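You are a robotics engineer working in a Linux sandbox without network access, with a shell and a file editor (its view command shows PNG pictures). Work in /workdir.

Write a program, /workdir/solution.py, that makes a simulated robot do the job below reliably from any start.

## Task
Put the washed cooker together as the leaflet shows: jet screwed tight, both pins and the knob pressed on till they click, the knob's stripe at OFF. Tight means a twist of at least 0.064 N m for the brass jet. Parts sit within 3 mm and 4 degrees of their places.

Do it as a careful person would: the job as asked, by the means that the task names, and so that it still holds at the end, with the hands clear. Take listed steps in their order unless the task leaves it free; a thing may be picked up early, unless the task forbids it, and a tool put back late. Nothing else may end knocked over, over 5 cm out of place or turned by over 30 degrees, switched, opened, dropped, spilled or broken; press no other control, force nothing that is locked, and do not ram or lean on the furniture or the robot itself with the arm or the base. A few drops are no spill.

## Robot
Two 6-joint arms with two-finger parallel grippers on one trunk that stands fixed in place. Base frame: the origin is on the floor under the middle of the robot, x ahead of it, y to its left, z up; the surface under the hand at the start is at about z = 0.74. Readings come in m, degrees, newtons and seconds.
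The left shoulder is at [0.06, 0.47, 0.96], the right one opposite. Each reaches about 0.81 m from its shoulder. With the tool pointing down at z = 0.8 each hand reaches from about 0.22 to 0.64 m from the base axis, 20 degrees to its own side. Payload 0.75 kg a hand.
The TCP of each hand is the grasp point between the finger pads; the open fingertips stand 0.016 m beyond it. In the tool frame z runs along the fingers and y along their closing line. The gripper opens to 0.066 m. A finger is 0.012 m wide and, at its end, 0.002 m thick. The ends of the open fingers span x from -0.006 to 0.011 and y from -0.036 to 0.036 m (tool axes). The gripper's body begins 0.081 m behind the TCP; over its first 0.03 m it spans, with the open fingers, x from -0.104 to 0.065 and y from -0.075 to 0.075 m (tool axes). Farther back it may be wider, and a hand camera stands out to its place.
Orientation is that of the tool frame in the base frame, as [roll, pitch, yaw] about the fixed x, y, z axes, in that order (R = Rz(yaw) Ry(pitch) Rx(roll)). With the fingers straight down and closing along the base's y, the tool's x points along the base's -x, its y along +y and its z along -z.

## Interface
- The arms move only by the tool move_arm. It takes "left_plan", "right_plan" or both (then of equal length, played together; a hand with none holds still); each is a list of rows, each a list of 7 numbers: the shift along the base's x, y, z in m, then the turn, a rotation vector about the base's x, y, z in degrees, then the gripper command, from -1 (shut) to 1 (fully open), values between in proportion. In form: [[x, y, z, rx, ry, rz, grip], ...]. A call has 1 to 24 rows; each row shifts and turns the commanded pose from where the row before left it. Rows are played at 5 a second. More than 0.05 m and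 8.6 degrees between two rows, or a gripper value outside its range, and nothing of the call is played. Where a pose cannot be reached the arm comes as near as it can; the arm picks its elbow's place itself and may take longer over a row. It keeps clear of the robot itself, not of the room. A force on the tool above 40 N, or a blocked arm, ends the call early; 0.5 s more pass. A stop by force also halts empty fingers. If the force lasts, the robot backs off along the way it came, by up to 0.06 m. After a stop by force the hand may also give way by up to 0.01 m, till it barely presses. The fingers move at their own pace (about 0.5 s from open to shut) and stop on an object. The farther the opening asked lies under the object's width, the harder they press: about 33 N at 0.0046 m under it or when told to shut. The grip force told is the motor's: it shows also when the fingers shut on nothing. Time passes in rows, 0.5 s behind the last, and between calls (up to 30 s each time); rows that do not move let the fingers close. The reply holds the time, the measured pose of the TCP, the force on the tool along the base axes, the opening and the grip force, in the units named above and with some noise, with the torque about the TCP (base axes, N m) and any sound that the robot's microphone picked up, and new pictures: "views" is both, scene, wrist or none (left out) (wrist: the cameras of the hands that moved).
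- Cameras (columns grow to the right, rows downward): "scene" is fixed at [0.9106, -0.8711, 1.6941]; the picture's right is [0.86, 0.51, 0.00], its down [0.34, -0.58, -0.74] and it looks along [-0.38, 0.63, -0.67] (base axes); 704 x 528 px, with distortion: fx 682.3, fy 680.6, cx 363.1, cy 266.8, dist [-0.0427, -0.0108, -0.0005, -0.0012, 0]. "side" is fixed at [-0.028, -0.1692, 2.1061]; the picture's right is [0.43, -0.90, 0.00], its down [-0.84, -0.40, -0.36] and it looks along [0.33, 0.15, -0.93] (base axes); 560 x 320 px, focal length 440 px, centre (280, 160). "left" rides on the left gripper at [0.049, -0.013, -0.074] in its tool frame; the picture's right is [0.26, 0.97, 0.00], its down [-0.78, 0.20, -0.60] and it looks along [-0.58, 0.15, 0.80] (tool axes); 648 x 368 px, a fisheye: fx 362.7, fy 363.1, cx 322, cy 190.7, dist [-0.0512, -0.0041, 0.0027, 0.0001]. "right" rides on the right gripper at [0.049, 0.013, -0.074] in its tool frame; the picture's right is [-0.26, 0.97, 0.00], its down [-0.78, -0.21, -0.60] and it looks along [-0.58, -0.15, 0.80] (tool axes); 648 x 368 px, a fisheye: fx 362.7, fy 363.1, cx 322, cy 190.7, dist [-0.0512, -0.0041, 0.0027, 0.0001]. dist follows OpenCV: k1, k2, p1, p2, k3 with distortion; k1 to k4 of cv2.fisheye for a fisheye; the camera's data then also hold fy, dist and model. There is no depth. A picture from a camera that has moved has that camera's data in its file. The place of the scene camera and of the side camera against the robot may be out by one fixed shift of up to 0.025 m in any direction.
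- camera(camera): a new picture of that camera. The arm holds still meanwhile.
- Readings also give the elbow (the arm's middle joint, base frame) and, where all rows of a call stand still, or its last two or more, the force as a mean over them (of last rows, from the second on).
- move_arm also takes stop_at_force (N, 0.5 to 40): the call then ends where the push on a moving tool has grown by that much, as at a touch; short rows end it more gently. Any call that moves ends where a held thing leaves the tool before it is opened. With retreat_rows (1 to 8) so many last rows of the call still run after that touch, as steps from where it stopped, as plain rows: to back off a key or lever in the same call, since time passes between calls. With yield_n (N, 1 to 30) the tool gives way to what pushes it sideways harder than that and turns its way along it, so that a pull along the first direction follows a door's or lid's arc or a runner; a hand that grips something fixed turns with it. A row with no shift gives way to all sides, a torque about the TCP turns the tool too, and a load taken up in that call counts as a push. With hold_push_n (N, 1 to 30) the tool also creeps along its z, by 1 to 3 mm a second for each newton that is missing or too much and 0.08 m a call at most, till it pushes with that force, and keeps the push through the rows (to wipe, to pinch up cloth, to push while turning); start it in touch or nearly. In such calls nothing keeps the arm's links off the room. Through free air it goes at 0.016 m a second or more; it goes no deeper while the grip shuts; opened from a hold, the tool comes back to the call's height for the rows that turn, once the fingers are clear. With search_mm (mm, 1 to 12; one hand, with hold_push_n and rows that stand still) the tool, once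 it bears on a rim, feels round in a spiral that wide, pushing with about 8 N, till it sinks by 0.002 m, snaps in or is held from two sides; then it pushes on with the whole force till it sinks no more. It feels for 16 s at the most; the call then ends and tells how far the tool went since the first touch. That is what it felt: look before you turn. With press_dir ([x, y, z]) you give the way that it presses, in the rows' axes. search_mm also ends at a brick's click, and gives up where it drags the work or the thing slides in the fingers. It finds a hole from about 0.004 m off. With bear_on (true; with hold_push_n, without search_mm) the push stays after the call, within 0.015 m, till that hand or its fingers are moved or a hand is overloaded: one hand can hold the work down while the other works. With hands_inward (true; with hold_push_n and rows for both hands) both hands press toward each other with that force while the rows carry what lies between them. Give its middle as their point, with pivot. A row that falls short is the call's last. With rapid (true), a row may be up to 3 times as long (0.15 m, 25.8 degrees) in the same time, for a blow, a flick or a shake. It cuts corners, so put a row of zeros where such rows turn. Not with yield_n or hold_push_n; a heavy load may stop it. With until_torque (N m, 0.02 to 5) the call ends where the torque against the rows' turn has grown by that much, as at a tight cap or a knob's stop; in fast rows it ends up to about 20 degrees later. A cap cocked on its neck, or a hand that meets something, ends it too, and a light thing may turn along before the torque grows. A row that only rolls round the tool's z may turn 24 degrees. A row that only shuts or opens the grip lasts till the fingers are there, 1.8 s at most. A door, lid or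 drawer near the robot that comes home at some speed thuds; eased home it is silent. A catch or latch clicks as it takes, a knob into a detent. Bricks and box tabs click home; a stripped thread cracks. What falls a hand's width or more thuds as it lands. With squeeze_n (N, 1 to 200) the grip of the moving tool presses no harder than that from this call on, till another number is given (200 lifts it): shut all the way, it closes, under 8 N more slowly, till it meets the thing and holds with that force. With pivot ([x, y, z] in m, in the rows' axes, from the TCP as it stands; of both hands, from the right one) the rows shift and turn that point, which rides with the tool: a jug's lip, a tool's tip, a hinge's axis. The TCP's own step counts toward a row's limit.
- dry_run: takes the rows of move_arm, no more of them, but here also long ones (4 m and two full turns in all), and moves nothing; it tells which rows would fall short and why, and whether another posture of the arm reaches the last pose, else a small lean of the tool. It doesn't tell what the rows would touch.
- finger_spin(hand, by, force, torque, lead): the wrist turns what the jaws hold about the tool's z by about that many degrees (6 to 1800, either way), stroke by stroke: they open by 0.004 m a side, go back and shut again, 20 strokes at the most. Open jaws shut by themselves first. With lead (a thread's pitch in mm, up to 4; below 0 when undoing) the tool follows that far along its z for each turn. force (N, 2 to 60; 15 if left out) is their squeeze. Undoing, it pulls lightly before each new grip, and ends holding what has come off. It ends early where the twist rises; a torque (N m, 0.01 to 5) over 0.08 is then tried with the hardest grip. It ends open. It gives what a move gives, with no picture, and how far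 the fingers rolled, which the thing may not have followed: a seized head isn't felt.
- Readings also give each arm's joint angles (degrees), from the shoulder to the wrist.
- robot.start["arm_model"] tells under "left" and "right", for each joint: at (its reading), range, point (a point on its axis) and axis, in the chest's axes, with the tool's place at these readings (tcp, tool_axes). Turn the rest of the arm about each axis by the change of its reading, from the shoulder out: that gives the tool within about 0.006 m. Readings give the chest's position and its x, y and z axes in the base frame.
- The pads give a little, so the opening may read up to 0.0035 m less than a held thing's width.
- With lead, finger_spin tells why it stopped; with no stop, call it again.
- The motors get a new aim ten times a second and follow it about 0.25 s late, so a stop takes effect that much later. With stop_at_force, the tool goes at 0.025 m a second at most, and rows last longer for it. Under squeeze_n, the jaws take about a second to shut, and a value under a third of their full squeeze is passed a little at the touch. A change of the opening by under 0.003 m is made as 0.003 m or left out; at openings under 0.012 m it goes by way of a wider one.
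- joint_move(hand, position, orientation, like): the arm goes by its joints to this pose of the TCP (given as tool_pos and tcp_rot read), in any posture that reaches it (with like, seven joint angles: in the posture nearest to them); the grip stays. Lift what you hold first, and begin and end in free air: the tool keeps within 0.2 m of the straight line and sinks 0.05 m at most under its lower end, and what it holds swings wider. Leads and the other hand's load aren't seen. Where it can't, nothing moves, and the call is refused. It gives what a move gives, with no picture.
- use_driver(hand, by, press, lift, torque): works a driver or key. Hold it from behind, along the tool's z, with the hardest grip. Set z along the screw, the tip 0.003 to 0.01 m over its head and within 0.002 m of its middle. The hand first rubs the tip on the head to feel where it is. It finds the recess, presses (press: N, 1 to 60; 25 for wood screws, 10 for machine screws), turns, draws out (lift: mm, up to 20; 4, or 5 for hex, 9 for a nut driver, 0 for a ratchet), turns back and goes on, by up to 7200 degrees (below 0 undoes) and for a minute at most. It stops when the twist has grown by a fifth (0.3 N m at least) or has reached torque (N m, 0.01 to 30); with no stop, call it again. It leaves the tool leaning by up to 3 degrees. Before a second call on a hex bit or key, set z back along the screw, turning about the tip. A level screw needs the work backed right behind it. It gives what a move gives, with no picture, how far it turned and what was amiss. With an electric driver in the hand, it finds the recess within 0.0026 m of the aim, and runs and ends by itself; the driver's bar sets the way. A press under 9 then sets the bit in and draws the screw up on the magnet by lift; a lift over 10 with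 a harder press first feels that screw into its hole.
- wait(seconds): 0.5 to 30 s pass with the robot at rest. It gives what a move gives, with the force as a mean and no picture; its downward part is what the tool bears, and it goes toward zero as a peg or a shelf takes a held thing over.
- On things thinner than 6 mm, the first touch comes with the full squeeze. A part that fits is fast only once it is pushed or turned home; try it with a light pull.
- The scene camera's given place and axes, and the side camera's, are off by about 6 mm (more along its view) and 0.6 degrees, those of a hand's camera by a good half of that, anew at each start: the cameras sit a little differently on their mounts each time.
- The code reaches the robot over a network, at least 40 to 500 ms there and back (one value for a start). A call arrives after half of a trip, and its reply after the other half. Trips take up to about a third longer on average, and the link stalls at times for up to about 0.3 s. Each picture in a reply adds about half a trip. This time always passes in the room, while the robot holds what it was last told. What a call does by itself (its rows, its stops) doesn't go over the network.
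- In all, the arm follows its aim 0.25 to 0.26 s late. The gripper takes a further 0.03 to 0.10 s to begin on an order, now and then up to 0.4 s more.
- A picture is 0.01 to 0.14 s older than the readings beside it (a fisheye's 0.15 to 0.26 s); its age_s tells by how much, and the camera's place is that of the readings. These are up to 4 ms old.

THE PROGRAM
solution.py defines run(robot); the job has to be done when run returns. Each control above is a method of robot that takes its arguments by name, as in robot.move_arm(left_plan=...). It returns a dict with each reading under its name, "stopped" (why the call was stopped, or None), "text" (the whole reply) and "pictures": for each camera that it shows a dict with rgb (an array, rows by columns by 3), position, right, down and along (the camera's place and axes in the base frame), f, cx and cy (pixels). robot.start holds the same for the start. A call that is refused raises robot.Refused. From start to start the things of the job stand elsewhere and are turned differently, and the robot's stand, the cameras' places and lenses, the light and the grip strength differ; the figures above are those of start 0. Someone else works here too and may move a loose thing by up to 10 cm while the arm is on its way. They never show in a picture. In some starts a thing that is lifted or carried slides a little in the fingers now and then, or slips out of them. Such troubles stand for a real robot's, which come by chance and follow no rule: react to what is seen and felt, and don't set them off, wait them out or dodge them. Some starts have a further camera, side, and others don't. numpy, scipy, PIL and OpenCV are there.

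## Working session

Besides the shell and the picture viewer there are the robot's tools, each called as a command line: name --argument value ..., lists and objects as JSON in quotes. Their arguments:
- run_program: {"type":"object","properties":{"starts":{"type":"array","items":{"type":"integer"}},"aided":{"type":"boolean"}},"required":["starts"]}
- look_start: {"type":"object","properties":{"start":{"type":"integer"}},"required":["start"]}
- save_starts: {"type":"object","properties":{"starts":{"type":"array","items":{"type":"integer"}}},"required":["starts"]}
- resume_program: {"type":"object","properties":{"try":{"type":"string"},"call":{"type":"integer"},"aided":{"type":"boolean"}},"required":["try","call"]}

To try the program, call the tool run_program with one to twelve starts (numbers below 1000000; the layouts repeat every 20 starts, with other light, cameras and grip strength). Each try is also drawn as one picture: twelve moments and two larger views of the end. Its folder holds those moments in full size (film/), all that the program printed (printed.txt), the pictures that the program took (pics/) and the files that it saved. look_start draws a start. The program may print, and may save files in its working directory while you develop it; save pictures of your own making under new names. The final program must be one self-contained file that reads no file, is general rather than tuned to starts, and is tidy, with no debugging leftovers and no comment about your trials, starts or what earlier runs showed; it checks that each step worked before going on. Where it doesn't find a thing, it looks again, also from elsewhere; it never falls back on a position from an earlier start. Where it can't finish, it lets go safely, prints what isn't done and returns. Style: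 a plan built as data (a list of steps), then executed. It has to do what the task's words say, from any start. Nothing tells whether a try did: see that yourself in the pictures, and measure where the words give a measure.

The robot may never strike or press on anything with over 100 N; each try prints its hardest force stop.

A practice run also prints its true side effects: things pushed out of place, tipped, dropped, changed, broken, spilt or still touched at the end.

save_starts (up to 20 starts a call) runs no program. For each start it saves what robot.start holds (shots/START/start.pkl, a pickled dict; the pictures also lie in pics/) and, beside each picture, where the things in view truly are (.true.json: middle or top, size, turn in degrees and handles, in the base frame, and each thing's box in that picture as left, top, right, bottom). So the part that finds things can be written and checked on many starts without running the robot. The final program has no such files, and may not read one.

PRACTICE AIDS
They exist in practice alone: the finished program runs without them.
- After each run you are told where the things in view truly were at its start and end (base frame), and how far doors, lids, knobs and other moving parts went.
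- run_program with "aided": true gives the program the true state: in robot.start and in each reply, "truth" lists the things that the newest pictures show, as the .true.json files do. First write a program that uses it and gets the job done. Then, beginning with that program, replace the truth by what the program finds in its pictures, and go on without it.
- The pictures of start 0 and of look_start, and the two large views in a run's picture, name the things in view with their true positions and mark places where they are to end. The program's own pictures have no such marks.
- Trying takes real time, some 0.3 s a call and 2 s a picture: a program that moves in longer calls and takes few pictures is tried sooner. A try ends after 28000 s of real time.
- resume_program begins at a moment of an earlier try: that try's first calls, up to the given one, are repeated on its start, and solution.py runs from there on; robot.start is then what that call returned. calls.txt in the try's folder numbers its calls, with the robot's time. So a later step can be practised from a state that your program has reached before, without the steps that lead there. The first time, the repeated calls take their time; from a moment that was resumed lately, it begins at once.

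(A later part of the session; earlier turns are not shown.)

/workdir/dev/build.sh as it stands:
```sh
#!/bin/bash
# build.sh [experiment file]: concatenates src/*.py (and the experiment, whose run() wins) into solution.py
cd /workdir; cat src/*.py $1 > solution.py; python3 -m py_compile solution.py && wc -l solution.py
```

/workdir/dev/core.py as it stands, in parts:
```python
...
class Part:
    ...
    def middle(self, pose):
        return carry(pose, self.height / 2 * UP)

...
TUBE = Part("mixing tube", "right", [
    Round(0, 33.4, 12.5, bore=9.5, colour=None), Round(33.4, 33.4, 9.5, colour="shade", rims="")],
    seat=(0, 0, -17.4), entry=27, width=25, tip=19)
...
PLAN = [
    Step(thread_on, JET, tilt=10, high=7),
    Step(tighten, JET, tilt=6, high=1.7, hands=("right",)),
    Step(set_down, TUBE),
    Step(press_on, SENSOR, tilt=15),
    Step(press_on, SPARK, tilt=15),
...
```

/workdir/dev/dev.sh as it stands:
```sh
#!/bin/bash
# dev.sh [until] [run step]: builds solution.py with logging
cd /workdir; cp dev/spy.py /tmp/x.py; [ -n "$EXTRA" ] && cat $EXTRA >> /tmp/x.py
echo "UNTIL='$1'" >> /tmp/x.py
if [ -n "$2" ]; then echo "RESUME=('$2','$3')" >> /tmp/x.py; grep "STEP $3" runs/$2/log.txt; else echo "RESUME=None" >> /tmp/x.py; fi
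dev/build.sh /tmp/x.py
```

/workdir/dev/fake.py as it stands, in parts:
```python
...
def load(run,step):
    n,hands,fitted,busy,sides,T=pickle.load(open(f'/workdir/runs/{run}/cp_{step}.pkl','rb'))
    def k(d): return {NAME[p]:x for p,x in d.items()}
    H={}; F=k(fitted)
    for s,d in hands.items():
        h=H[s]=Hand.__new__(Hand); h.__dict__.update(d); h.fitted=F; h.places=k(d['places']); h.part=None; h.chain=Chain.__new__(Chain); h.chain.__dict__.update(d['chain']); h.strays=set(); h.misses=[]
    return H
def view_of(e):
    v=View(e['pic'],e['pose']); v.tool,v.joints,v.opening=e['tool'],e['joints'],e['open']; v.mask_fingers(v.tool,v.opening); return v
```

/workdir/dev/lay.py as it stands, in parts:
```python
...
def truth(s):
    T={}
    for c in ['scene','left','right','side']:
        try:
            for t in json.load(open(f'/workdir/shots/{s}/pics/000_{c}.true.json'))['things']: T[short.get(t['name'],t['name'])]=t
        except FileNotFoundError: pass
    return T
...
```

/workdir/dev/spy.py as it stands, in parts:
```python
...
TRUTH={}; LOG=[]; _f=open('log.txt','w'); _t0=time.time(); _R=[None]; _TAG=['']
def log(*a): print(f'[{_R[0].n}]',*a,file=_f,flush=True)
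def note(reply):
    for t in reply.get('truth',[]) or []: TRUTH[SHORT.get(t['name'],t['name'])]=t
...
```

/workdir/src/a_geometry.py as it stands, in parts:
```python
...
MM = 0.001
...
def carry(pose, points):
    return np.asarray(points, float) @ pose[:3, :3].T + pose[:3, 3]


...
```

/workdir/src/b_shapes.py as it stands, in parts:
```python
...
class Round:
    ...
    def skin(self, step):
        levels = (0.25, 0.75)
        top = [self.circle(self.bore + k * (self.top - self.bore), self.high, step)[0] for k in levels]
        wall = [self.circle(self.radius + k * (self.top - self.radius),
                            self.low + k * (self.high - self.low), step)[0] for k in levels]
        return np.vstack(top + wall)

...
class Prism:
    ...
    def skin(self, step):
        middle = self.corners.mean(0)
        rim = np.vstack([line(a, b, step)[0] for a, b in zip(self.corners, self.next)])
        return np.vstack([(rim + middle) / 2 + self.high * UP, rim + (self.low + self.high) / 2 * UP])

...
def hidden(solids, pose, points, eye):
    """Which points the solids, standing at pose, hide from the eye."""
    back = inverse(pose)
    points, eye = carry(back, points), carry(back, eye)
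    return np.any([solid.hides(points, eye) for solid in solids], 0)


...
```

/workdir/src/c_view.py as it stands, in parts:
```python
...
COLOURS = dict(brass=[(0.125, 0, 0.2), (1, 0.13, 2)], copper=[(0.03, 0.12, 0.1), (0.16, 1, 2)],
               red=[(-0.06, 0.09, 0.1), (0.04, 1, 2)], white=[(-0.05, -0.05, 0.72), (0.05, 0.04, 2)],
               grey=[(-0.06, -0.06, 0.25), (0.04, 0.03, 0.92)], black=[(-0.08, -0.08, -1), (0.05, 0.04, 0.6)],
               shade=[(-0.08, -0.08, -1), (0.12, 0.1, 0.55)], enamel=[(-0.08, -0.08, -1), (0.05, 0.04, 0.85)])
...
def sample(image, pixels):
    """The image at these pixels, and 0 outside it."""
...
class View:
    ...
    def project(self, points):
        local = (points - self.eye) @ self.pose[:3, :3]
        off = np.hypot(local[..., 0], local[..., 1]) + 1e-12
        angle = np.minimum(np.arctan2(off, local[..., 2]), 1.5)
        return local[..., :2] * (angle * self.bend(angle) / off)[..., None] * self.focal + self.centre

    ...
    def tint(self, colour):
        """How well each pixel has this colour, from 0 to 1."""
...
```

```bash
cd /workdir; cat src/j_zway.py src/k_job.py dev/spy.py dev/verdict.py dev/fake.py dev/sh.py dev/ed.py
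```

```text
# ---------------------------------------------------------------- the way from a part's place to its seat

# Free spots on the cooker's top, where a small part can change hands or be taken anew.
STOPS = np.array([(-135, 0, 0), (-135, 60, 0), (-80, 105, 0), (70, 105, 0), (-60, -110, 0)]) * MM
Leg = namedtuple("Leg", "cost hand goal lean first last")


class Station:
    """A pose of a part in the cooker's frame (None for its seat), and how each hand can hold it there."""

    def __init__(self, hands, part, pose, leans):
        self.part, self.pose, self.onward, self.taker = part, pose, 0, None
        self.ways = {hand: hand.ways(part, self.place(hand), leans, seated=pose is None) for hand in hands}

    def place(self, hand):
        return hand.seat(self.part) if self.pose is None else hand.cooker @ self.pose

    def best_leg(self, goals):
        """The first leg of the easiest way from here through one of these stations."""
        period = 0 if self.part.slender else self.part.period
        return min((Leg(cost + more + goal.onward, hand, goal, lean, first, last)
                    for goal in goals if goal.onward < np.inf for hand, ways in self.ways.items()
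                    for lean in ways.keys() & goal.ways[hand].keys()
                    for (first, cost), (last, more) in product(ways[lean].items(), goal.ways[hand][lean].items())
                    if not period or (first - last) % period == 0),
                   key=lambda leg: leg.cost, default=Leg(np.inf, *[None] * 5))


def next_leg(hands, finder, view, part):
    """How a part that a hand has just found goes on: to its seat if that is easy, or else to a stop on the way."""
    pose = inverse(finder.cooker) @ finder.places[part]
    leans = range(-135, 136, 3) if lies(pose) else LEANS if stands(pose) else range(-30, 49, 3)
    start, goals = Station(hands, part, pose, leans), [Station(hands, part, None, leans)]
    for hand, ways in start.ways.items():
        doubts = {turn: finder.doubt(view, part, turn) for turn in set().union(*ways.values())}
        for turns in ways.values():
            for turn in turns:
                turns[turn] += doubts[turn] + 15 * (hand is not finder)
    standing = [about("z", yaw) for yaw in range(0, part.period or 1, 30) if part.stands != BLOCK]
    for attitudes in [standing, fallen(part, 30) * int(lies(pose))] * int(part.radius < 26 * MM):
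        if start.best_leg(goals).cost < 100 + 30 * (len(goals) > 1):
            break
        stops = [Station(hands, part, resting(part, at, attitude), leans) for at in STOPS for attitude in attitudes
                 if flat(at - ground(part, pose)) > 10 * MM or not stands(pose)]
        for stop in stops:
            onward = stop.best_leg(goals)
            stop.onward, stop.taker = 15 + onward.cost, onward.hand
        goals += stops
    leg = start.best_leg(goals)
    if leg.hand is None:
        raise Setback(f"the {part.name} is out of reach")
    return leg


# ---------------------------------------------------------------- the job

# tilt and turn (degrees) and high (mm over the seat) are what a step may leave. hands take turns at a part that is
# on the cooker already; with if_needed they first look whether it is right as it is.
Step = namedtuple("Step", "action part tilt high turn hands if_needed", defaults=(4, 3, 4, None, False))
EITHER = ("right", "left")
PLAN = [
    Step(thread_on, JET, tilt=10, high=7),
    Step(tighten, JET, tilt=6, high=1.7, hands=("right",)),
    Step(set_down, TUBE),
    Step(press_on, SENSOR, tilt=15),
    Step(press_on, SPARK, tilt=15),
    Step(straighten, SENSOR, hands=EITHER),
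    Step(straighten, SPARK, hands=EITHER),
    Step(set_down, HEAD),
    Step(set_down, CROWN),
    Step(set_down, CAP),
    Step(set_down, RING),
    Step(straighten, SENSOR, hands=EITHER, if_needed=True),
    Step(straighten, SPARK, hands=EITHER, if_needed=True),
    Step(set_down, COLLAR),
    Step(press_on, KNOB, turn=30),
    Step(straighten, KNOB, hands=("right",), if_needed=True),
    Step(hinge_on, SUPPORT)]
ATTEMPTS = 6


class Job:
    def __init__(self, robot):
        self.fitted, self.done, self.busy = {}, [], None
        self.hands = {side: Hand(robot, side, self.fitted) for side in EITHER}
        self.keepers = {part: self.hands[part.side] for part in PARTS}

    def use(self, hand):
        """Gets a hand ready, with the other out of its way."""
        if hand is not self.busy:
            for other in self.hands.values():
                if other is not hand:
                    other.park()
            self.busy = hand
            if hand.cooker is not None:
                hand.find_cooker()
        if hand.cooker is None:
            hand.calibrate()
        return hand

    def prepare(self):
        for side in ("left", "right"):
            self.use(self.hands[side]).survey([part for part in PARTS if part.side == side])

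    def hand_over(self, part, taker):
        """Tells a hand where a part is that it is to take next."""
        giver, self.keepers[part] = self.keepers[part], taker
        pose = inverse(giver.cooker) @ giver.places.pop(part)
        self.use(taker).places[part] = taker.cooker @ pose
        taker.strays.add(part)

    def fetch(self, part):
        """Gets a part into a hand that can fit it."""
        for _ in range(6):
            hand = self.use(self.keepers[part])
            if hand.part is part:
                return hand
            view = hand.find(part)
            leg = next_leg(self.hands.values(), hand, view, part)
            if leg.hand is not hand:
                self.hand_over(part, leg.hand)
                continue
            hand.bearing = hand.cooker[:3, :3].T @ leg.goal.place(hand)[:3, :3] @ about("z", leg.last)
            hand.pick(view, part, leg.lean, leg.first)
            if leg.goal.pose is not None:
                try:
                    lower(hand, leg.goal.pose[:3, 3], 2 * MM)
                except Setback:
                    hand.recover(keep=False)
                    raise
                self.hand_over(part, leg.goal.taker)
        raise Setback(f"the {part.name} does not get to its seat")

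    def fault(self, hand, step, strictness):
        """What is wrong with a part on the cooker, if two looks both show something."""
        part = step.part
        for asides in ((-35, 35, 0, -18, 18), (20, -22, 50, -50, 0)):
            seat, fit = hand.seat(part), hand.inspect(part, asides)
            off = gap(seat, fit.pose)
            turned = abs(wrap(yaw_of(fit.pose) - yaw_of(seat), part.period)) if part.period and not part.swing else 0
            worst = max(flat(off) / (2.6 * MM), off[2] / (step.high * MM), tilt_of(fit.pose) / step.tilt, turned / step.turn)
            if fit.share > 0.35 and worst < strictness:
                return None
            if fit.share < 0.5:
                hand.find_cooker()
        return "sits askew" if fit.share > 0.35 else "is not to be seen in its seat"

    def attempt(self, step, count):
        """Tries a step after this many failures, and takes it as done if the pictures show it so."""
        part, strictness = step.part, min(0.85 + 0.05 * count, 1)
        hand = self.use(self.hands[step.hands[count % len(step.hands)]] if step.hands else self.keepers[part])
        fell_in = part in hand.places and flat(gap(hand.places[part], hand.seat(part))) < 5 * MM
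        look_first = step.if_needed and not count or fell_in and step.action is not press_on
        if not look_first or self.fault(hand, step, strictness):
            hand = hand if step.hands else self.fetch(part)
            step.action(hand, part)
            fault = self.fault(hand, step, strictness)
            if fault:
                hand.strays.add(part)
                raise Setback(f"the {part.name} {fault}")
        hand.places.pop(part, None)
        self.fitted[part] = part.seat
        self.done.append(step)

    def heed_pops(self):
        """After a pop, looks whether a pin has been knocked out, and if so takes its steps as not done."""
        hand = self.busy
        if "pop" in hand.sounds:
            hand.sounds = []
            for pin in self.fitted.keys() & {SENSOR, SPARK}:
                if self.fault(hand, Step(None, pin, tilt=15), 1):
                    del self.fitted[pin]
                    self.done = [step for step in self.done if step.part is not pin]
                    self.keepers[pin], hand.places[pin] = hand, hand.seat(pin)
                    hand.strays.add(pin)

    def pending(self):
        return [step for step in PLAN if step not in self.done]

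    def work(self):
        """Goes through the plan till it is done or a step has failed too often."""
        failures = Counter()
        while self.pending() and max(failures.values(), default=0) < ATTEMPTS:
            step = self.pending()[0]
            try:
                self.attempt(step, failures[step])
                self.heed_pops()
            except Setback as setback:
                print(f"{step.part.name}: {setback}")
                failures[step] += 1
                persist(self.busy.recover, failures[step] % 2)

    def finish(self):
        """Lets go of anything still held and takes the hands clear."""
        for hand in self.hands.values():
            if hand.part:
                persist(hand.recover, False)
            persist(hand.park)


def persist(act, *arguments):
    """Does something, trying it anew if it meets a setback; tells whether it was done."""
    for _ in range(3):
        try:
            act(*arguments)
            return True
        except Setback as setback:
            print(setback)
    return False


def run(robot):
    job = Job(robot)
    if persist(job.prepare):
        job.work()
    job.finish()
    undone = [f"{step.part.name} ({step.action.__name__.replace('_', ' ')})" for step in job.pending()]
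    print("Not done: " + ", ".join(undone) + "." if undone else "The cooker is put together.")


# ================= development logging (never part of the final file)
import pickle, time, traceback, glob as _glob, os as _os
np.set_printoptions(suppress=True, linewidth=220, precision=1)
SHORT={'spare cooker body':'body','mixing tube':'tube','burner head':'head','brass burner crown':'crown','burner cap':'cap','drip ring':'ring','spare pan support':'supp','knob collar':'collar','brass jet':'jet','spare cooker knob':'knob','spark pin':'spark','flame sensor':'sensor','pin block':'block','pan support tray':'trayL','burner tray':'trayR','cooker leaflet':'leaf'}
NAME={'jet':JET,'tube':TUBE,'sensor':SENSOR,'spark':SPARK,'head':HEAD,'crown':CROWN,'cap':CAP,'ring':RING,'collar':COLLAR,'knob':KNOB,'supp':SUPPORT}
KEY={p:n for n,p in NAME.items()}
TRUTH={}; LOG=[]; _f=open('log.txt','w'); _t0=time.time(); _R=[None]; _TAG=['']
def log(*a): print(f'[{_R[0].n}]',*a,file=_f,flush=True)
def note(reply):
    for t in reply.get('truth',[]) or []: TRUTH[SHORT.get(t['name'],t['name'])]=t
class Spy:
    def __init__(s,r): s.r=r; s.start=r.start; s.Refused=r.Refused; s.n=0; note(r.start); _R[0]=s
    def __getattr__(s,k):
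        def f(**kw):
            out=getattr(s.r,k)(**kw); s.n+=1; note(out); s.last=out
            if out.get('stopped'): log('   STOP',out['stopped'][:80])
            if out.get('heard'): log('   HEARD',out['heard'])
            if 'out of reach' in out['text']: log('   SHORT',[l for l in out['text'].split('\n') if 'out of reach' in l])
            return out
        return f
def mm(g): return np.r_[g[:3]*1e3,g[3:]/DEG]
def tcooker():
    t=TRUTH['body']; return upright([*t['centre'][:2],COOKER_TOP],t['yaw']+90)@frame([24.7*MM,0,0])
def own(arm,part):
    t=TRUTH[KEY[part]]; return arm.cooker@inverse(tcooker())@upright([*t['centre'][:2],t['foot_top_z'][0]],t['yaw']+90)
def terr(arm,part,pose):
    if KEY[part] not in TRUTH or 'body' not in TRUTH: return ''
    o=own(arm,part); return f"T-err {(pose[:3,3]-o[:3,3])*1e3}"+(f" yaw {wrap(yaw_of(pose)-yaw_of(o),part.period):.0f}" if part.period else '')+f" Ttilt {TRUTH[KEY[part]]['tilt']}"
def rel(part):
    if KEY[part] not in TRUTH or 'body' not in TRUTH: return ''
    t=TRUTH[KEY[part]]; p=carry(inverse(tcooker()),[*t['centre'][:2],t['foot_top_z'][0]])
    return f"T-seat {(p-part.seat)*1e3} yaw {wrap(t['yaw']-TRUTH['body']['yaw']):.0f} Ttilt {t['tilt']}"
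def hook(owner,name,after=None,before=None):
    old=getattr(owner,name) if owner else globals()[name]
    def new(*a,**k):
        tag=_TAG[0]; _TAG[0]=name if name not in('look','look_at','settle','sink','dab','read','rest') else tag
        try:
            b=before(*a,**k) if before else None
            r=old(*a,**k)
        finally: _TAG[0]=tag
        if after: after(r,b,*a,**k)
        return r
    if owner: setattr(owner,name,new)
    else: globals()[name]=new
def _look(v,b,h):
    LOG.append(dict(n=_R[0].n,tag=_TAG[0],side=h.side,pic={k:x for k,x in v.picture.items() if k!='truth'},joints=v.joints,tool=v.tool,pose=v.pose,open=v.opening,truth=dict(TRUTH),cooker=h.cooker,part=KEY.get(h.part),held=h.held,step=_STEP[0],
        places={KEY[p]:x for p,x in h.places.items()},fitted=[KEY[p] for p in h.fitted]))
_STEP=['']
hook(Arm,'look',_look)
hook(Scout,'calibrate',lambda r,b,h: log(h.side,'calibrated',h.errors[:9]/DEG,h.errors[9:12]*1e3,h.errors[12:]/DEG,'cooker',h.cooker[:2,3]*1e3,round(yaw_of(h.cooker),1)))
hook(Scout,'survey',lambda r,b,h,parts,*a: [log('  survey',KEY[p],(h.places[p][:3,3]*1e3,terr(h,p,h.places[p])) if p in h.places else 'NONE') for p in parts])
hook(Scout,'find',lambda r,b,h,p: log('  found',h.side,h.places[p][:3,3]*1e3,terr(h,p,h.places[p]),'looks',len(LOG)-b),lambda h,p:len(LOG))
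hook(Scout,'find_cooker',lambda r,b,h: log('  find_cooker',h.side,mm(gap(b,h.cooker))),lambda h:h.cooker)
_FIT=[None]
def _lastfit(r,b,*a,**k): _FIT[0]=r; _FITS.append(r)
_FITS=[]
hook(None,'fit_shape',_lastfit)
def shares(b): return ' '.join(f'{f.matched:.0f}/{f.share:.2f}' for f in _FITS[b:][:3])
def nf(*a,**k): del _FITS[:]; return 0
hook(Scout,'see_cooker',lambda r,b,h,*a: log('  see_cooker',r,mm(gap(b,h.cooker)),shares(0)),lambda h,*a:(nf(),h.cooker)[1])
hook(Hand,'pick',None,lambda h,v,p,lean,turn: log('  pick lean',lean,'azimuth',round(wrap(facing(grasp_pose(p,h.places[p],turn,lean)))),'radial',round(h.azimuth(h.places[p][:3,3])),'facing',round(heading((h.cooker[:3,:3]@h.bearing)[:,1])-90),'radial',round(h.azimuth(h.seat(p)[:3,3]))) or nf())
_SP=[]
hook(None,'spot',lambda r,b,v,p,near,within,*a: within<0.05 and log('    spot',len(a)>1,f'{r.merit:.2f} {r.share:.2f} at',r.pose[:3,3]*1e3,'tilt',round(tilt_of(r.pose)),round(heading(r.pose[:3,2]))))
hook(Scout,'guesses',lambda r,b,h,views,p,near,within,*a: _STEP[0] and log('    guesses',len(a),within,[(np.round(p.middle(x)*1e3).astype(int).tolist(),round(tilt_of(x))) for x in r],f'{time.time()-b:.0f}s'),lambda *a:time.time())
def _held0(h,v):
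    s=shares(0) if _TAG[0]=='x' else ''; nf(); return h.held
hook(Hand,'see_held',lambda r,b,h,v: log('  held',mm(gap(b,h.held)),shares(0),len(_FITS),'open',round(h.opening*1e3,1),terr(h,h.part,v.tool@h.held)),_held0)
hook(Arm,'sink',lambda r,b,h,pose,*a,**k: log('  sink',mm(gap(pose,h.tool)),'F',h.reply[h.side+'_contact_force'],shares(0) if not h.part else rel(h.part)))
hook(Arm,'settle',lambda r,b,h,pose,*a,**k: log('  settle',_R[0].n-b,mm(gap(pose,h.tool))),lambda *a,**k:_R[0].n)
hook(None,'dab',lambda r,b,h,point: log('  dab at',about('z',h.azimuth(point)).T@(point-h.seat(h.part)[:3,3])*1e3,'->',r*1e3,rel(h.part)))
hook(Hand,'let_go',None,lambda h:log('  before let go',about('z',h.azimuth(h.foot)).T@(h.foot-h.seat(h.part)[:3,3])*1e3,'push',h.push[2]))
hook(Hand,'leave',lambda r,b,h,p: log('  left',b,'->',rel(p)),lambda h,p:rel(p))
def _rest(r,b,h,*a,**k):
    if k.get('push') is not None and h.part: log('    push',h.push[2],about('z',h.azimuth(h.foot)).T@(h.foot-h.seat(h.part)[:3,3])*1e3,'rot',about('z',h.azimuth(h.foot)).T@gap(h.aim,h.tool)[3:]/DEG,'F',h.reply[h.side+'_contact_force'],rel(h.part))
hook(Arm,'rest',_rest)
_OP=[]
hook(Arm,'read',lambda r,b,h,reply:_OP.append((h.opening*1e3,reply[h.side+'_torque'][2])))
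def _tw0(*a): del _OP[:]; return TRUTH.get('jet',{}).get('yaw',0)
hook(None,'stroke',lambda r,b,h,grasp,first: log('  stroke',first,r,np.array(_OP)[1:,0],'T',np.round(np.array(_OP)[1:,1]*100).astype(int),'turned',wrap(TRUTH.get('jet',{}).get('yaw',0)-b),rel(JET)),_tw0)
def _insp(r,b,h,p,asides):
    g=gap(h.seat(p),r.pose); log('  inspect',h.cooker[:3,:3].T@g[:3]*1e3,h.cooker[:3,:3].T@g[3:]/DEG,f'{r.matched:.0f}/{r.share:.2f}','cooker',shares(0)[:15],'|',rel(p))
hook(Hand,'inspect',_insp,nf)
hook(Hand,'recover',None,lambda h,keep: log('  RECOVER',traceback.format_exc().strip().split('\n')[-1][19:110],TRUTH.get(KEY.get(h.part)) if 'left the tool' in h.reply['text'] else ''))
hook(None,'next_leg',lambda r,b,*a: log('  leg',round(r.cost),r.hand.side,'seat' if r.goal.pose is None else (r.goal.pose[:3,3]*1e3,round(tilt_of(r.goal.pose)),r.goal.taker.side),r[3:4],f'{time.time()-b:.0f}s'),lambda *a:time.time())
def _pack(job):
    def k(d): return {KEY[p]:x for p,x in d.items()}
    hands={s:{**{a:b for a,b in h.__dict__.items() if a not in('robot','fitted','places','part','chain','strays','misses')},'chain':h.chain.__dict__,'places':k(h.places),'part':KEY.get(h.part)} for s,h in job.hands.items()}
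    return _R[0].n,hands,k(job.fitted),job.busy.side,{KEY[p]:h.side for p,h in job.keepers.items()},dict(TRUTH)
def key(step): return KEY[step[1]]+('R' if step.if_needed else {'tighten':'T','straighten':'S'}.get(step[0].__name__,''))
def _step0(job,step,count):
    if count or _STEP[0]==key(step): return log('  again',key(step),count)
    _STEP[0]=key(step); log('STEP',_STEP[0],f'{time.time()-_t0:.0f}s'); pickle.dump(_pack(job),open(f'cp_{_STEP[0]}.pkl','wb')); pickle.dump(LOG,open('log.pkl','wb'))
hook(Job,'attempt',None,_step0)
_run=run
def run(robot):
    robot=Spy(robot)
    try:
        keys=[key(s) for s in PLAN]
        if UNTIL: del PLAN[keys.index(UNTIL)+1:]
        if RESUME:
            n,hands,fitted,busy,sides,T=pickle.load(open(f'/workdir/runs/{RESUME[0]}/cp_{RESUME[1]}.pkl','rb')); robot.n=n; TRUTH.update(T)
            def k(d): return {NAME[p]:x for p,x in d.items()}
            job=Job.__new__(Job); job.fitted=k(fitted); job.hands={}; job.done=PLAN[:keys.index(RESUME[1])]
            for s,d in hands.items():
                h=job.hands[s]=Hand.__new__(Hand); h.sounds=[]; h.adrift=False; h.__dict__.update(d); h.robot=robot; h.fitted=job.fitted; h.places=k(d['places']); h.part=NAME.get(d['part']); h.chain=Chain.__new__(Chain); h.chain.__dict__.update(d['chain']); h.strays=set(); h.misses=[]
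            job.busy=job.hands[busy]; job.keepers={NAME[p]:job.hands[s] for p,s in sides.items()}
            job.work(); job.finish(); log('PENDING',[key(s) for s in job.pending()])
        else: _run(robot)
    except Exception:
        log('CRASH',traceback.format_exc()); print(traceback.format_exc()[-120:])
    finally:
        log('END',f'{time.time()-_t0:.0f}s'); pickle.dump(LOG,open('log.pkl','wb'))
import pickle,glob,sys,numpy as np
from core import *
NAME={'jet':JET,'tube':TUBE,'sensor':SENSOR,'spark':SPARK,'head':HEAD,'crown':CROWN,'cap':CAP,'ring':RING,'collar':COLLAR,'knob':KNOB,'supp':SUPPORT}
def verdict(pat):
    for d in sorted(glob.glob(f'/workdir/runs/{pat}*')):
        try: L=pickle.load(open(d+'/log.pkl','rb')); T=L[-1]['truth']; b=T['body']
        except Exception: print(d[-12:],'no log'); continue
        C=upright([*b['centre'][:2],COOKER_TOP],b['yaw']+90)@frame([24.7*MM,0,0]); o=''
        for n,p in NAME.items():
            if n not in T: continue
            t=T[n]; q=(carry(inverse(C),[*t['centre'][:2],t['foot_top_z'][0]])-p.seat)*1e3; y=wrap(t['yaw']-b['yaw'],p.period) if n in('knob','supp') else 0
            bad=flat(q)>3 or abs(q[2])>2.5 or t['tilt']>3 or abs(y)>3
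            if bad or n in('sensor','spark','knob','supp'): o+=f" {n}{'!' if bad else ''} {flat(q):.0f}/{q[2]:.0f}/t{t['tilt']}"+(f'/y{y:.0f}' if n in('knob','supp') else '')
        print(d.split('/')[-1],o)
import pickle,numpy as np,time
from core import *
NAME={'jet':JET,'tube':TUBE,'sensor':SENSOR,'spark':SPARK,'head':HEAD,'crown':CROWN,'cap':CAP,'ring':RING,'collar':COLLAR,'knob':KNOB,'supp':SUPPORT}
KEY={p:n for n,p in NAME.items()}
def load(run,step):
    n,hands,fitted,busy,sides,T=pickle.load(open(f'/workdir/runs/{run}/cp_{step}.pkl','rb'))
    def k(d): return {NAME[p]:x for p,x in d.items()}
    H={}; F=k(fitted)
    for s,d in hands.items():
        h=H[s]=Hand.__new__(Hand); h.__dict__.update(d); h.fitted=F; h.places=k(d['places']); h.part=None; h.chain=Chain.__new__(Chain); h.chain.__dict__.update(d['chain']); h.strays=set(); h.misses=[]
    return H
def view_of(e):
    v=View(e['pic'],e['pose']); v.tool,v.joints,v.opening=e['tool'],e['joints'],e['open']; v.mask_fingers(v.tool,v.opening); return v
import pickle,cv2,numpy as np,sys
def sheet(items,out,cols=3,scale=0.8):
    ims=[]
    for run,n in items:
        L=pickle.load(open(f'/workdir/runs/{run}/log.pkl','rb'))
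        e=min(L,key=lambda e:abs(e['n']-n)); im=cv2.cvtColor(np.ascontiguousarray(e['pic']['rgb']),cv2.COLOR_RGB2BGR)
        im=cv2.resize(im,None,fx=scale,fy=scale,interpolation=cv2.INTER_AREA); cv2.putText(im,f"{run[-7:]} {e['n']} {e['tag']}",(4,14),0,0.45,(0,0,255),1); ims.append(im)
    while len(ims)%cols: ims.append(ims[0]*0)
    cv2.imwrite(out,np.vstack([np.hstack(ims[i:i+cols]) for i in range(0,len(ims),cols)]))
def sub(fn,a,b,cnt=1):
    fn=fn if fn.startswith('/') else __import__('glob').glob('/workdir/src/'+fn+'*')[0]
    s=open(fn).read(); assert a in s,(fn,a); open(fn,'w').write(s.replace(a,b,cnt))
```

```bash
cd /workdir; ls runs | tail -30; ls shots/17 shots/17/pics; cd dev; cat ../src/*.py > core.py; python3 - <<EOF
from lay import truth
for t in truth(17).values() if isinstance(truth(17),dict) else truth(17):
    if 'tube' in t['name']: print(t)
EOF
```

```text
030_start10
031_start0
031_start10
032_start1
032_start2
032_start3
032_start4
032_start6
032_start7
033_start1
034_start1
034_start2
034_start3
035_start3
036_start18
036_start3
036_start4
037_start20
037_start21
037_start24
037_start25
037_start26
037_start27
037_start28
037_start29
037_start30
037_start31
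037_start32
037_start38
038_start31
shots/17:
pics
start.pkl

shots/17/pics:
000_left.json
000_left.png
000_left.true.json
000_right.json
000_right.png
000_right.true.json
000_scene.json
000_scene.png
000_scene.true.json
000_side.json
000_side.png
000_side.true.json
{'name': 'mixing tube', 'centre': [0.66, -0.437, 0.752], 'size': [0.025, 0.025, 0.034], 'yaw': 84.0, 'tilt': 90, 'foot_top_z': [0.734, 0.77], 'box': [334, 39, 344, 51]}
```

```bash
cd /workdir/dev; python3 - <<EOF
import pickle,glob,cv2,numpy as np
from fake import *
ims=[]
for d in sorted(glob.glob('/workdir/runs/037*')):
    L=pickle.load(open(d+'/log.pkl','rb'))
    es=[e for e in L if e['step']=='tube' and e['tag']=='find']
    if not es: continue
    e=es[-1]; v=view_of(e)
    L2=[x for x in L if x['n']>e['n'] and 'tube' in x['places']]
    if not L2: continue
    pose=L2[0]['places']['tube']
    pts=carry(pose,TUBE.solids[0].skin(3*MM)); pts=pts[~hidden(TUBE.solids,pose,pts,v.eye)]
    px=v.project(pts)
    print(d[-7:],{c:round(float(sample(v.tint(c),px).mean()),2) for c in COLOURS})
    c=v.project(TUBE.middle(pose)).astype(int)
    im=np.pad(v.rgb,((80,80),(80,80),(0,0)))[c[1]+20:c[1]+140,c[0]+20:c[0]+140]
    ims.append(cv2.resize(im,None,fx=2,fy=2))
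while len(ims)%6: ims.append(ims[0]*0)
cv2.imwrite('/workdir/tmp/a.png',np.vstack([np.hstack(ims[i:i+6]) for i in range(0,len(ims),6)])[...,::-1])
EOF
```

```text
start20 {'brass': 0.0, 'copper': 0.0, 'red': 0.0, 'white': 0.82, 'grey': 0.54, 'black': 0.03, 'shade': 0.01, 'enamel': 0.41}
start21 {'brass': 0.0, 'copper': 0.0, 'red': 0.0, 'white': 0.92, 'grey': 0.36, 'black': 0.01, 'shade': 0.0, 'enamel': 0.24}
start24 {'brass': 0.0, 'copper': 0.0, 'red': 0.0, 'white': 0.85, 'grey': 0.5, 'black': 0.02, 'shade': 0.01, 'enamel': 0.38}
start25 {'brass': 0.0, 'copper': 0.0, 'red': 0.0, 'white': 0.6, 'grey': 0.27, 'black': 0.01, 'shade': 0.12, 'enamel': 0.13}
start26 {'brass': 0.0, 'copper': 0.0, 'red': 0.0, 'white': 0.96, 'grey': 0.34, 'black': 0.01, 'shade': 0.01, 'enamel': 0.19}
start27 {'brass': 0.0, 'copper': 0.0, 'red': 0.0, 'white': 0.84, 'grey': 0.55, 'black': 0.02, 'shade': 0.01, 'enamel': 0.43}
start28 {'brass': 0.0, 'copper': 0.0, 'red': 0.0, 'white': 0.84, 'grey': 0.5, 'black': 0.02, 'shade': 0.0, 'enamel': 0.37}
start29 {'brass': 0.0, 'copper': 0.0, 'red': 0.0, 'white': 0.79, 'grey': 0.54, 'black': 0.06, 'shade': 0.03, 'enamel': 0.43}
start30 {'brass': 0.0, 'copper': 0.0, 'red': 0.0, 'white': 0.83, 'grey': 0.54, 'black': 0.03, 'shade': 0.01, 'enamel': 0.42}
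start31 {'brass': 0.0, 'copper': 0.0, 'red': 0.0, 'white': 0.87, 'grey': 0.53, 'black': 0.01, 'shade': 0.0, 'enamel': 0.4}
start32 {'brass': 0.0, 'copper': 0.0, 'red': 0.0, 'white': 0.77, 'grey': 0.6, 'black': 0.05, 'shade': 0.02, 'enamel': 0.48}
start38 {'brass': 0.0, 'copper': 0.0, 'red': 0.0, 'white': 0.84, 'grey': 0.57, 'black': 0.02, 'shade': 0.0, 'enamel': 0.45}
```

View /workdir/tmp/a.png

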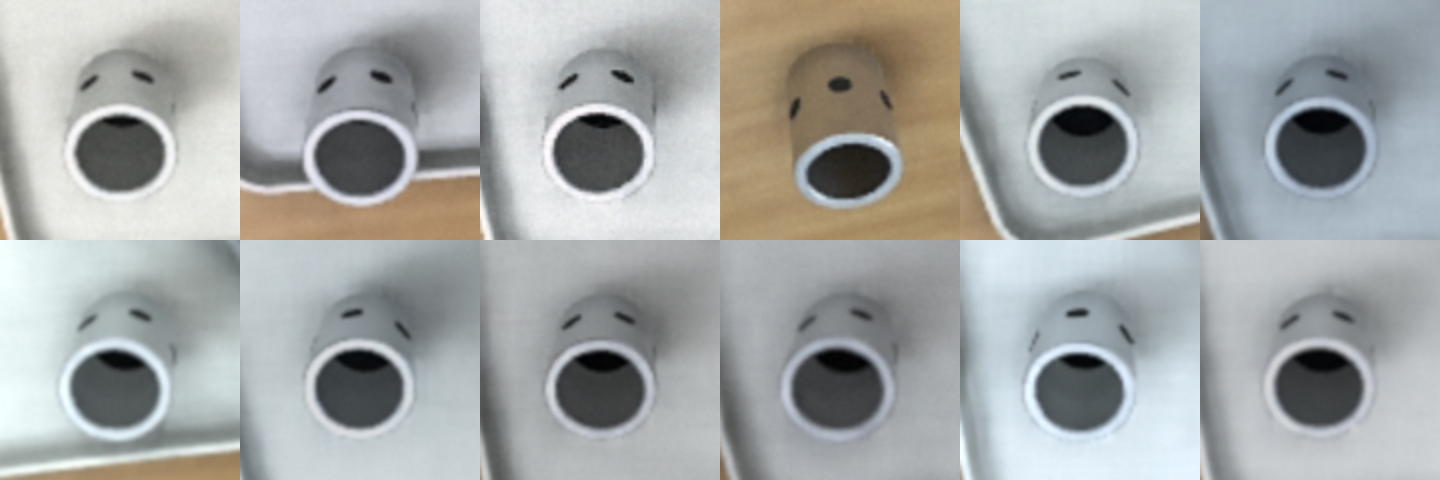

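```bash
cd /workdir; cat > /tmp/e1.py <<'EOF'
_run1=run
def run(robot):
    note(robot.start)
    if TRUTH.get('tube',{}).get('tilt',0)>45: PLAN[:]=[PLAN[2]]; globals()['ATTEMPTS']=1; globals()['UNTIL']=''
    _run1(robot)
EOF
EXTRA=/tmp/e1.py dev/dev.sh tube
```

```text
1945 solution.py
```

run_program --starts '[37,30,38]' --aided true

```text
start 37: the program ran to its end; ended at 184 s after 93 calls; force stops 0; side effects: none; picture: runs/039_start37/film.png
truly, at the start (base frame, m): spare cooker body middle [0.471, -0.024, 0.785], turned -86.0 degrees; mixing tube middle [0.661, -0.437, 0.752], turned 84.0 degrees; burner head middle [0.352, -0.244, 0.755], turned -90.0 degrees; brass burner crown middle [0.352, -0.346, 0.754], turned -90.0 degrees; burner cap middle [0.405, -0.431, 0.751], turned -90.0 degrees; drip ring middle [0.522, -0.294, 0.753], turned -90.0 degrees; spare pan support middle [0.508, 0.302, 0.774], turned -83.0 degrees; knob collar middle [0.338, 0.366, 0.748], turned -38.0 degrees; brass jet middle [0.49, -0.433, 0.754], turned 90.0 degrees; spare cooker knob middle [0.317, 0.296, 0.756], turned -173.0 degrees; spark pin middle [0.349, 0.187, 0.765], turned 97.0 degrees; flame sensor middle [0.344, 0.227, 0.765], turned 97.0 degrees; pin block middle [0.346, 0.207, 0.75], turned -83.0 degrees; pan support tray middle [0.454, 0.296, 0.747], turned -83.0 degrees; burner tray middle [0.46, -0.33, 0.747], turned -90.0 degrees
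truly, at the end (base frame, m): spare cooker body middle [0.471, -0.024, 0.785], turned -86.0 degrees; mixing tube middle [0.661, -0.437, 0.752], turned 84.0 degrees; burner head middle [0.352, -0.244, 0.755], turned -90.0 degrees; brass burner crown middle [0.352, -0.346, 0.754], turned -90.0 degrees; burner cap middle [0.405, -0.431, 0.751], turned -90.0 degrees; drip ring middle [0.522, -0.294, 0.753], turned -90.0 degrees; spare pan support middle [0.508, 0.302, 0.774], turned -83.0 degrees; knob collar middle [0.338, 0.366, 0.748], turned -38.0 degrees; brass jet middle [0.49, -0.433, 0.754], turned 90.0 degrees; spare cooker knob middle [0.317, 0.296, 0.756], turned -173.0 degrees; spark pin middle [0.349, 0.187, 0.765], turned 97.0 degrees; flame sensor middle [0.344, 0.227, 0.765], turned 97.0 degrees; burner tray middle [0.46, -0.33, 0.747], turned -90.0 degrees; pan support tray middle [0.454, 0.296, 0.747], turned -83.0 degrees; pin block middle [0.346, 0.207, 0.75], turned -83.0 degrees; blue t-shirt middle [0.513, 0.75, 0.772], its own corners (two of the hem, then the upper outer ends) [[0.434, 0.745, 0.741], [0.506, 0.754, 0.741], [0.562, 0.651, 0.741], [0.458, 0.826, 0.741]], the middle of its top edge [0.597, 0.727, 0.745], 20% lying open
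mixing tube: the right arm fell short
Not done: mixing tube (set down).

start 30: the program ran to its end; ended at 533 s after 264 calls; force stops 0; side effects: none; picture: runs/039_start30/film.png
truly, at the start (base frame, m): spare cooker body middle [0.408, 0.028, 0.785], turned -88.0 degrees; mixing tube middle [0.527, -0.388, 0.761], turned -90.0 degrees; burner head middle [0.31, -0.199, 0.755], turned -90.0 degrees; brass burner crown middle [0.31, -0.301, 0.754], turned -90.0 degrees; burner cap middle [0.362, -0.386, 0.751], turned -90.0 degrees; drip ring middle [0.48, -0.249, 0.753], turned -90.0 degrees; spare pan support middle [0.472, 0.335, 0.774], turned -89.0 degrees; knob collar middle [0.298, 0.421, 0.748], turned -89.0 degrees; brass jet middle [0.447, -0.388, 0.754], turned 90.0 degrees; spare cooker knob middle [0.276, 0.34, 0.756], turned 160.0 degrees; spark pin middle [0.301, 0.238, 0.765], turned 91.0 degrees; flame sensor middle [0.301, 0.278, 0.765], turned 91.0 degrees; pin block middle [0.301, 0.258, 0.75], turned -89.0 degrees; burner tray middle [0.418, -0.285, 0.747], turned -90.0 degrees; pan support tray middle [0.418, 0.335, 0.747], turned -89.0 degrees
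truly, at the end (base frame, m): spare cooker body middle [0.408, 0.028, 0.785], turned -88.0 degrees; mixing tube middle [0.433, 0.029, 0.809], turned -52.0 degrees; burner head middle [0.31, -0.199, 0.755], turned -90.0 degrees; brass burner crown middle [0.31, -0.301, 0.754], turned -90.0 degrees; burner cap middle [0.362, -0.386, 0.751], turned -90.0 degrees; drip ring middle [0.48, -0.249, 0.753], turned -90.0 degrees; spare pan support middle [0.472, 0.335, 0.774], turned -89.0 degrees; knob collar middle [0.298, 0.421, 0.748], turned -89.0 degrees; spare cooker knob middle [0.276, 0.34, 0.756], turned 160.0 degrees; spark pin middle [0.301, 0.238, 0.765], turned 91.0 degrees; flame sensor middle [0.301, 0.278, 0.765], turned 91.0 degrees; pan support tray middle [0.418, 0.335, 0.747], turned -89.0 degrees; pin block middle [0.301, 0.258, 0.75], turned -89.0 degrees; burner tray middle [0.418, -0.285, 0.747], turned -90.0 degrees
The cooker is put together.

start 38: the program ran to its end; ended at 676 s after 273 calls; force stops 0; side effects: none; picture: runs/039_start38/film.png
truly, at the start (base frame, m): spare cooker body middle [0.477, 0.028, 0.785], turned -3.0 degrees; mixing tube middle [0.57, -0.383, 0.761], turned -90.0 degrees; burner head middle [0.352, -0.194, 0.755], turned -90.0 degrees; brass burner crown middle [0.352, -0.296, 0.754], turned -90.0 degrees; burner cap middle [0.405, -0.381, 0.751], turned -90.0 degrees; drip ring middle [0.522, -0.244, 0.753], turned -90.0 degrees; spare pan support middle [0.5, 0.356, 0.774], turned -85.0 degrees; knob collar middle [0.327, 0.435, 0.748], turned -68.0 degrees; brass jet middle [0.49, -0.383, 0.754], turned 90.0 degrees; spare cooker knob middle [0.359, 0.338, 0.756], turned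 -4.0 degrees; spark pin middle [0.337, 0.246, 0.765], turned 95.0 degrees; flame sensor middle [0.334, 0.285, 0.765], turned 95.0 degrees; pin block middle [0.336, 0.266, 0.75], turned -85.0 degrees; pan support tray middle [0.446, 0.351, 0.747], turned -85.0 degrees; burner tray middle [0.46, -0.28, 0.747], turned -90.0 degrees; cooker leaflet middle [0.751, -0.025, 0.873], turned -94.0 degrees
truly, at the end (base frame, m): spare cooker body middle [0.478, 0.028, 0.785], turned -3.0 degrees; mixing tube middle [0.48, 0.053, 0.809], turned -26.0 degrees; burner head middle [0.352, -0.194, 0.755], turned -90.0 degrees; brass burner crown middle [0.352, -0.296, 0.754], turned -90.0 degrees; burner cap middle [0.405, -0.381, 0.751], turned -90.0 degrees; drip ring middle [0.522, -0.244, 0.753], turned -90.0 degrees; spare pan support middle [0.5, 0.356, 0.774], turned -85.0 degrees; knob collar middle [0.327, 0.435, 0.748], turned -68.0 degrees; spare cooker knob middle [0.359, 0.338, 0.756], turned -4.0 degrees; spark pin middle [0.337, 0.246, 0.765], turned 95.0 degrees; flame sensor middle [0.334, 0.285, 0.765], turned 95.0 degrees; pin block middle [0.336, 0.266, 0.75], turned -85.0 degrees; pan support tray middle [0.446, 0.351, 0.747], turned -85.0 degrees; burner tray middle [0.46, -0.28, 0.747], turned -90.0 degrees
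The cooker is put together.
```

```bash
cd /workdir; cat runs/039_start37/log.txt | cut -c1-230; echo; grep -v stroke runs/039_start30/log.txt | cut -c1-200; grep stroke runs/039_start30/log.txt | tail -5| cut -c1-200
```

```text
[32] left calibrated [-0.  -0.5  0.2 -0.  -1.3 -0.7  0.   0.   0.2] [ 0.3 -0.2 -0.6] [ 0.1 -0.   0. ] cooker [499.  -21.5] 4.5
[44]   survey supp (array([511.5, 302.5, 744.1]), 'T-err [ 2.9 -0.4  0.1] yaw -0 Ttilt 0')
[44]   survey collar (array([341.3, 366.4, 743.5]), 'T-err [ 3.2  1.  -0.5] Ttilt 0')
[44]   survey knob (array([321.2, 296.1, 743. ]), 'T-err [ 3.5  0.8 -1. ] yaw -0 Ttilt 0')
[44]   survey sensor (array([348.4, 226.6, 749. ]), 'T-err [ 3.1  0.1 -0. ] Ttilt 0')
[44]   survey spark (array([353. , 186.9, 748.9]), 'T-err [ 2.4  0.4 -0.1] Ttilt 0')
[74] right calibrated [ 0.  -0.4  0.5  1.4 -1.4  0.4  0.   0.  -0.3] [ 0.9  0.2 -0.8] [ 0.1 -0.3  0. ] cooker [495.3 -18.7] 4.9
[86]   survey ring (array([ 523.3, -289.9,  743.3]), 'T-err [-2.4  0.2 -0.7] Ttilt 0')
[86]   survey head (array([ 354. , -242. ,  740.4]), 'T-err [-1.   0.6 -3.6] Ttilt 0')
[86]   survey crown (array([ 354.1, -343.3,  740.5]), 'T-err [-2.4  1.3 -3.5] Ttilt 0')
[86]   survey cap (array([ 407.4, -428.5,  742.8]), 'T-err [-3.4  0.3 -1.2] Ttilt 0')
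[86]   survey tube (array([ 183.6, -154.7,  744.1]), 'T-err [-483.3  276.2   10.1] Ttilt 90')
[86]   survey jet (array([ 491.5, -429.7,  743.5]), 'T-err [-4.3 -0.2 -0.5] yaw 1 Ttilt 0')
[86] STEP tube 202s
[87]    SHORT ["right hand out of reach, approached as far as the arm can: row 19 (row 19: the arm would meet the robot's body; short by 0.005 m and 0.0 degrees)"]
[87]   RECOVER  the right arm fell short 
[93] END 226s

[32] left calibrated [ 0.   0.3  0.3 -1.9  0.5  1.2 -0.  -0.1  0.4] [ 0.4 -0.3 -0.4] [-0.4  0.1 -0. ] cooker [434.   33.5] 2.4
[44]   survey supp (array([470.7, 341.9, 741.6]), 'T-err [-0.6  2.  -2.4] yaw -0 Ttilt 0')
[44]   survey collar (array([296.8, 425.3, 742.8]), 'T-err [ 0.1  0.7 -1.2] Ttilt 0')
[44]   survey knob (array([273.8, 344.5, 743. ]), 'T-err [-1.5  1.  -1. ] yaw 0 Ttilt 0')
[44]   survey sensor (array([300.7, 281. , 748.8]), 'T-err [ 0.  -0.7 -0.2] Ttilt 0')
[44]   survey spark (array([301.3, 240.4, 748.7]), 'T-err [ 0.4 -1.3 -0.3] Ttilt 0')
[74] right calibrated [-0.1 -0.  -0.4  1.6 -0.6  1.1  0.  -0.1  0.3] [-0.1  0.1 -0.6] [-0.4  0.2  0. ] cooker [433.1  34.5] 2.5
[86]   survey ring (array([ 484. , -243.4,  743.4]), 'T-err [ 0.9 -0.4 -0.6] Ttilt 0')
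[86]   survey head (array([ 313.8, -193.3,  741.7]), 'T-err [ 1.2  1.3 -2.3] Ttilt 0')
[86]   survey crown (array([ 314.5, -296.3,  741.1]), 'T-err [ 1.   0.3 -2.9] Ttilt 0')
[86]   survey cap (array([ 369.1, -380.7,  744. ]), 'T-err [2.8 0.4 0. ] Ttilt 0')
[86]   survey tube (array([ 533.1, -382.8,  743.8]), 'T-err [ 1.8 -1.4 -0.2] Ttilt 0')
[86]   survey jet (array([ 452.4, -382.8,  743.8]), 'T-err [ 1.1 -0.5 -0.2] yaw -5 Ttilt 0')
[86] STEP jet 191s
[89]     spot False 0.87 0.87 at [ 453.6 -383.4  744. ] tilt 0 -46
[89]   found right [ 453.6 -383.4  744. ] T-err [ 2.3 -1.1 -0. ] yaw -1 Ttilt 0 looks 1
[89]   leg 34 right seat (18,) 0s
[89]   pick lean 18 azimuth 59 radial 12 facing 54 radial 54
[92]   settle 2 [-0.7 -0.6 -0.8 -0.2  0.1  0.1]
[98]   sink [ 1.  -0.9  0.9 -0.3  0.1  0.4] F [-5.1, -1.1, 2.4] 105/0.78 178/0.80
[105]   held [-0.7 -0.2 -0.1  0.  -0.  -0.1] 114/0.76 1 open 13.6 T-err [ 0.4 -0.5  1.8] yaw -2 Ttilt 1
[108]   held [-0.  -0.1  0.1  0.1 -0.  -0.2] 110/0.73 1 open 13.6 T-err [-0.2 -1.1  0.9] yaw -1 Ttilt 0
[108]   see_cooker True [-0.1 -0.5  0.   0.   0.   0.1] 243/0.76
[112]   settle 4 [ 0.1 -0.3 -1.1 -0.2 -0.1 -0.1]
[114]     push -4.0 [ 0.5 -0.7  3.5] rot [-0.  -0.3 -0.1] F [2.6, 4.4, 9.6] T-seat [0.3 0.1 3. ] yaw 173 Ttilt 0
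[114]   dab at [-0.3  0.   6.6] -> [ 0.8 -0.7 -3.1] T-seat [0.3 0.1 3. ] yaw 173 Ttilt 0
[115]   before let go [ 0.2 -0.6  3.2] push 0.0
[118]   left T-seat [0.3 0.1 3. ] yaw 137 Ttilt 0 -> T-seat [0.3 0.1 3. ] yaw 138 Ttilt 0
[124]   inspect [-0.2 -0.2  3.1] [-1.   0.9 26.6] 171/0.78 cooker 315/0.77 287/0. | T-seat [0.3 0.1 3. ] yaw 138 Ttilt 0
[124] STEP jetT 300s
[126]   see_cooker True [ 0.1  0.1  0.   0.   0.  -0.2] 271/0.61
[127]   settle 1 [-0.   0.8  0.1  0.2 -0.2  0.2]
[133]   sink [-0.3 -0.4 -0.4  0.6 -0.3  0.2] F [0.8, 1.6, 2.5] 271/0.61
[178]    STOP stopped in row 4 (right hand): the torque grew by the amount asked; the commande
[181]   left T-seat [0.3 0.1 0. ] yaw 179 Ttilt 0 -> T-seat [0.3 0.1 0. ] yaw 179 Ttilt 0
[184]   see_cooker True [-0.1  0.2  0.   0.   0.  -0. ] 328/0.74
[185]   settle 1 [-0.2 -0.1  0.4  0.1 -0.  -0.1]
[191]   sink [ 0.   0.5  0.3  0.3 -0.2 -0. ] F [0.7, 1.4, 1.9] 328/0.74
[194]    STOP stopped in row 3 (right hand): the torque grew by the amount asked; the commande
[197]   left T-seat [0.3 0.1 0. ] yaw 177 Ttilt 0 -> T-seat [0.3 0.1 0. ] yaw 177 Ttilt 0
[200]   see_cooker True [ 0.2 -0.5  0.   0.   0.   0. ] 321/0.72
[201]   settle 1 [0.3 0.1 0.2 0.4 0.1 0. ]
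[207]   sink [-0.  -0.7 -1.2  0.3  0.1 -0.1] F [1.4, 1.4, 3.1] 321/0.72
[210]    STOP stopped in row 3 (right hand): the torque grew by the amount asked; the commande
[213]   left T-seat [0.3 0.1 0. ] yaw 175 Ttilt 0 -> T-seat [0.3 0.1 0. ] yaw 175 Ttilt 0
[220]   inspect [-0.   0.5  0.3] [ 1.6 -0.1  5.9] 135/0.68 cooker 321/0.78 298/0. | T-seat [0.3 0.1 0. ] yaw 175 Ttilt 0
[220] STEP tube 595s
[223]     spot False 0.64 0.64 at [ 533.9 -382.5  743.3] tilt 0 2
[223]   found right [ 533.9 -382.5  743.3] T-err [ 3.1 -0.2 -0.7] Ttilt 0 looks 1
[223]   leg 16 right seat (15,) 1s
[223]   pick lean 15 azimuth 12 radial 10 facing 50 radial 53
[227]   settle 3 [ 0.5  0.6  0.1 -0.  -0.1 -0. ]
[233]   sink [-0.7 -1.  -0.1  0.4 -0.4 -0.1] F [1.3, -0.4, 1.6] 130/0.66 199/0.59
[240]   held [-0.1 -0.2 -0.5  0.1 -0.1 -0. ] 173/0.79 1 open 23.5 T-err [1.7 0.1 2.6] Ttilt 1
[243]   held [ 0.1 -0.  -0.1  0.3  0.  -0.1] 139/0.63 56/0.26 55/0.26 21 open 23.5 T-err [0.  0.5 0.9] Ttilt 1
[243]   see_cooker True [0.  0.6 0.  0.  0.  0.2] 245/0.70
[245]   settle 2 [ 0.2 -0.2 -0.4 -0.1  0.2 -0.1]
[253]   sink [ 0.6  0.3  0.2  0.3 -0.3 -0.2] F [-2.1, -3.5, 5.5] T-seat [ 0.3  0.1 -0.1] yaw 36 Ttilt 0
[253]   before let go [ 0.5 -0.4  0.2] push 0.0
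[256]   left T-seat [ 0.3  0.1 -0.1] yaw 36 Ttilt 0 -> T-seat [ 0.3  0.1 -0.1] yaw 36 Ttilt 0
[262]   inspect [ 0.1 -0.3  0.3] [ 0.6 -0.4  0. ] 243/0.78 cooker 288/0.76 265/0. | T-seat [ 0.3  0.1 -0.1] yaw 36 Ttilt 0
[264] END 700s
[172]   stroke 36 False [13.8 13.8] T [4 5] turned -73.0 T-seat [0.3 0.1 0. ] yaw -86 Ttilt 0
[175]   stroke 36 False [13.6 13.6] T [-2 12] turned -72.0 T-seat [0.3 0.1 0. ] yaw -158 Ttilt 0
[178]   stroke 36 True [13.6 13.6] T [  5 -17] turned -23.0 T-seat [0.3 0.1 0. ] yaw 179 Ttilt 0
[194]   stroke 36 True [13.8 13.6] T [-19 -19] turned -2.0 T-seat [0.3 0.1 0. ] yaw 177 Ttilt 0
[210]   stroke 36 True [13.8 13.6] T [ -5 -18] turned -2.0 T-seat [0.3 0.1 0. ] yaw 175 Ttilt 0
```

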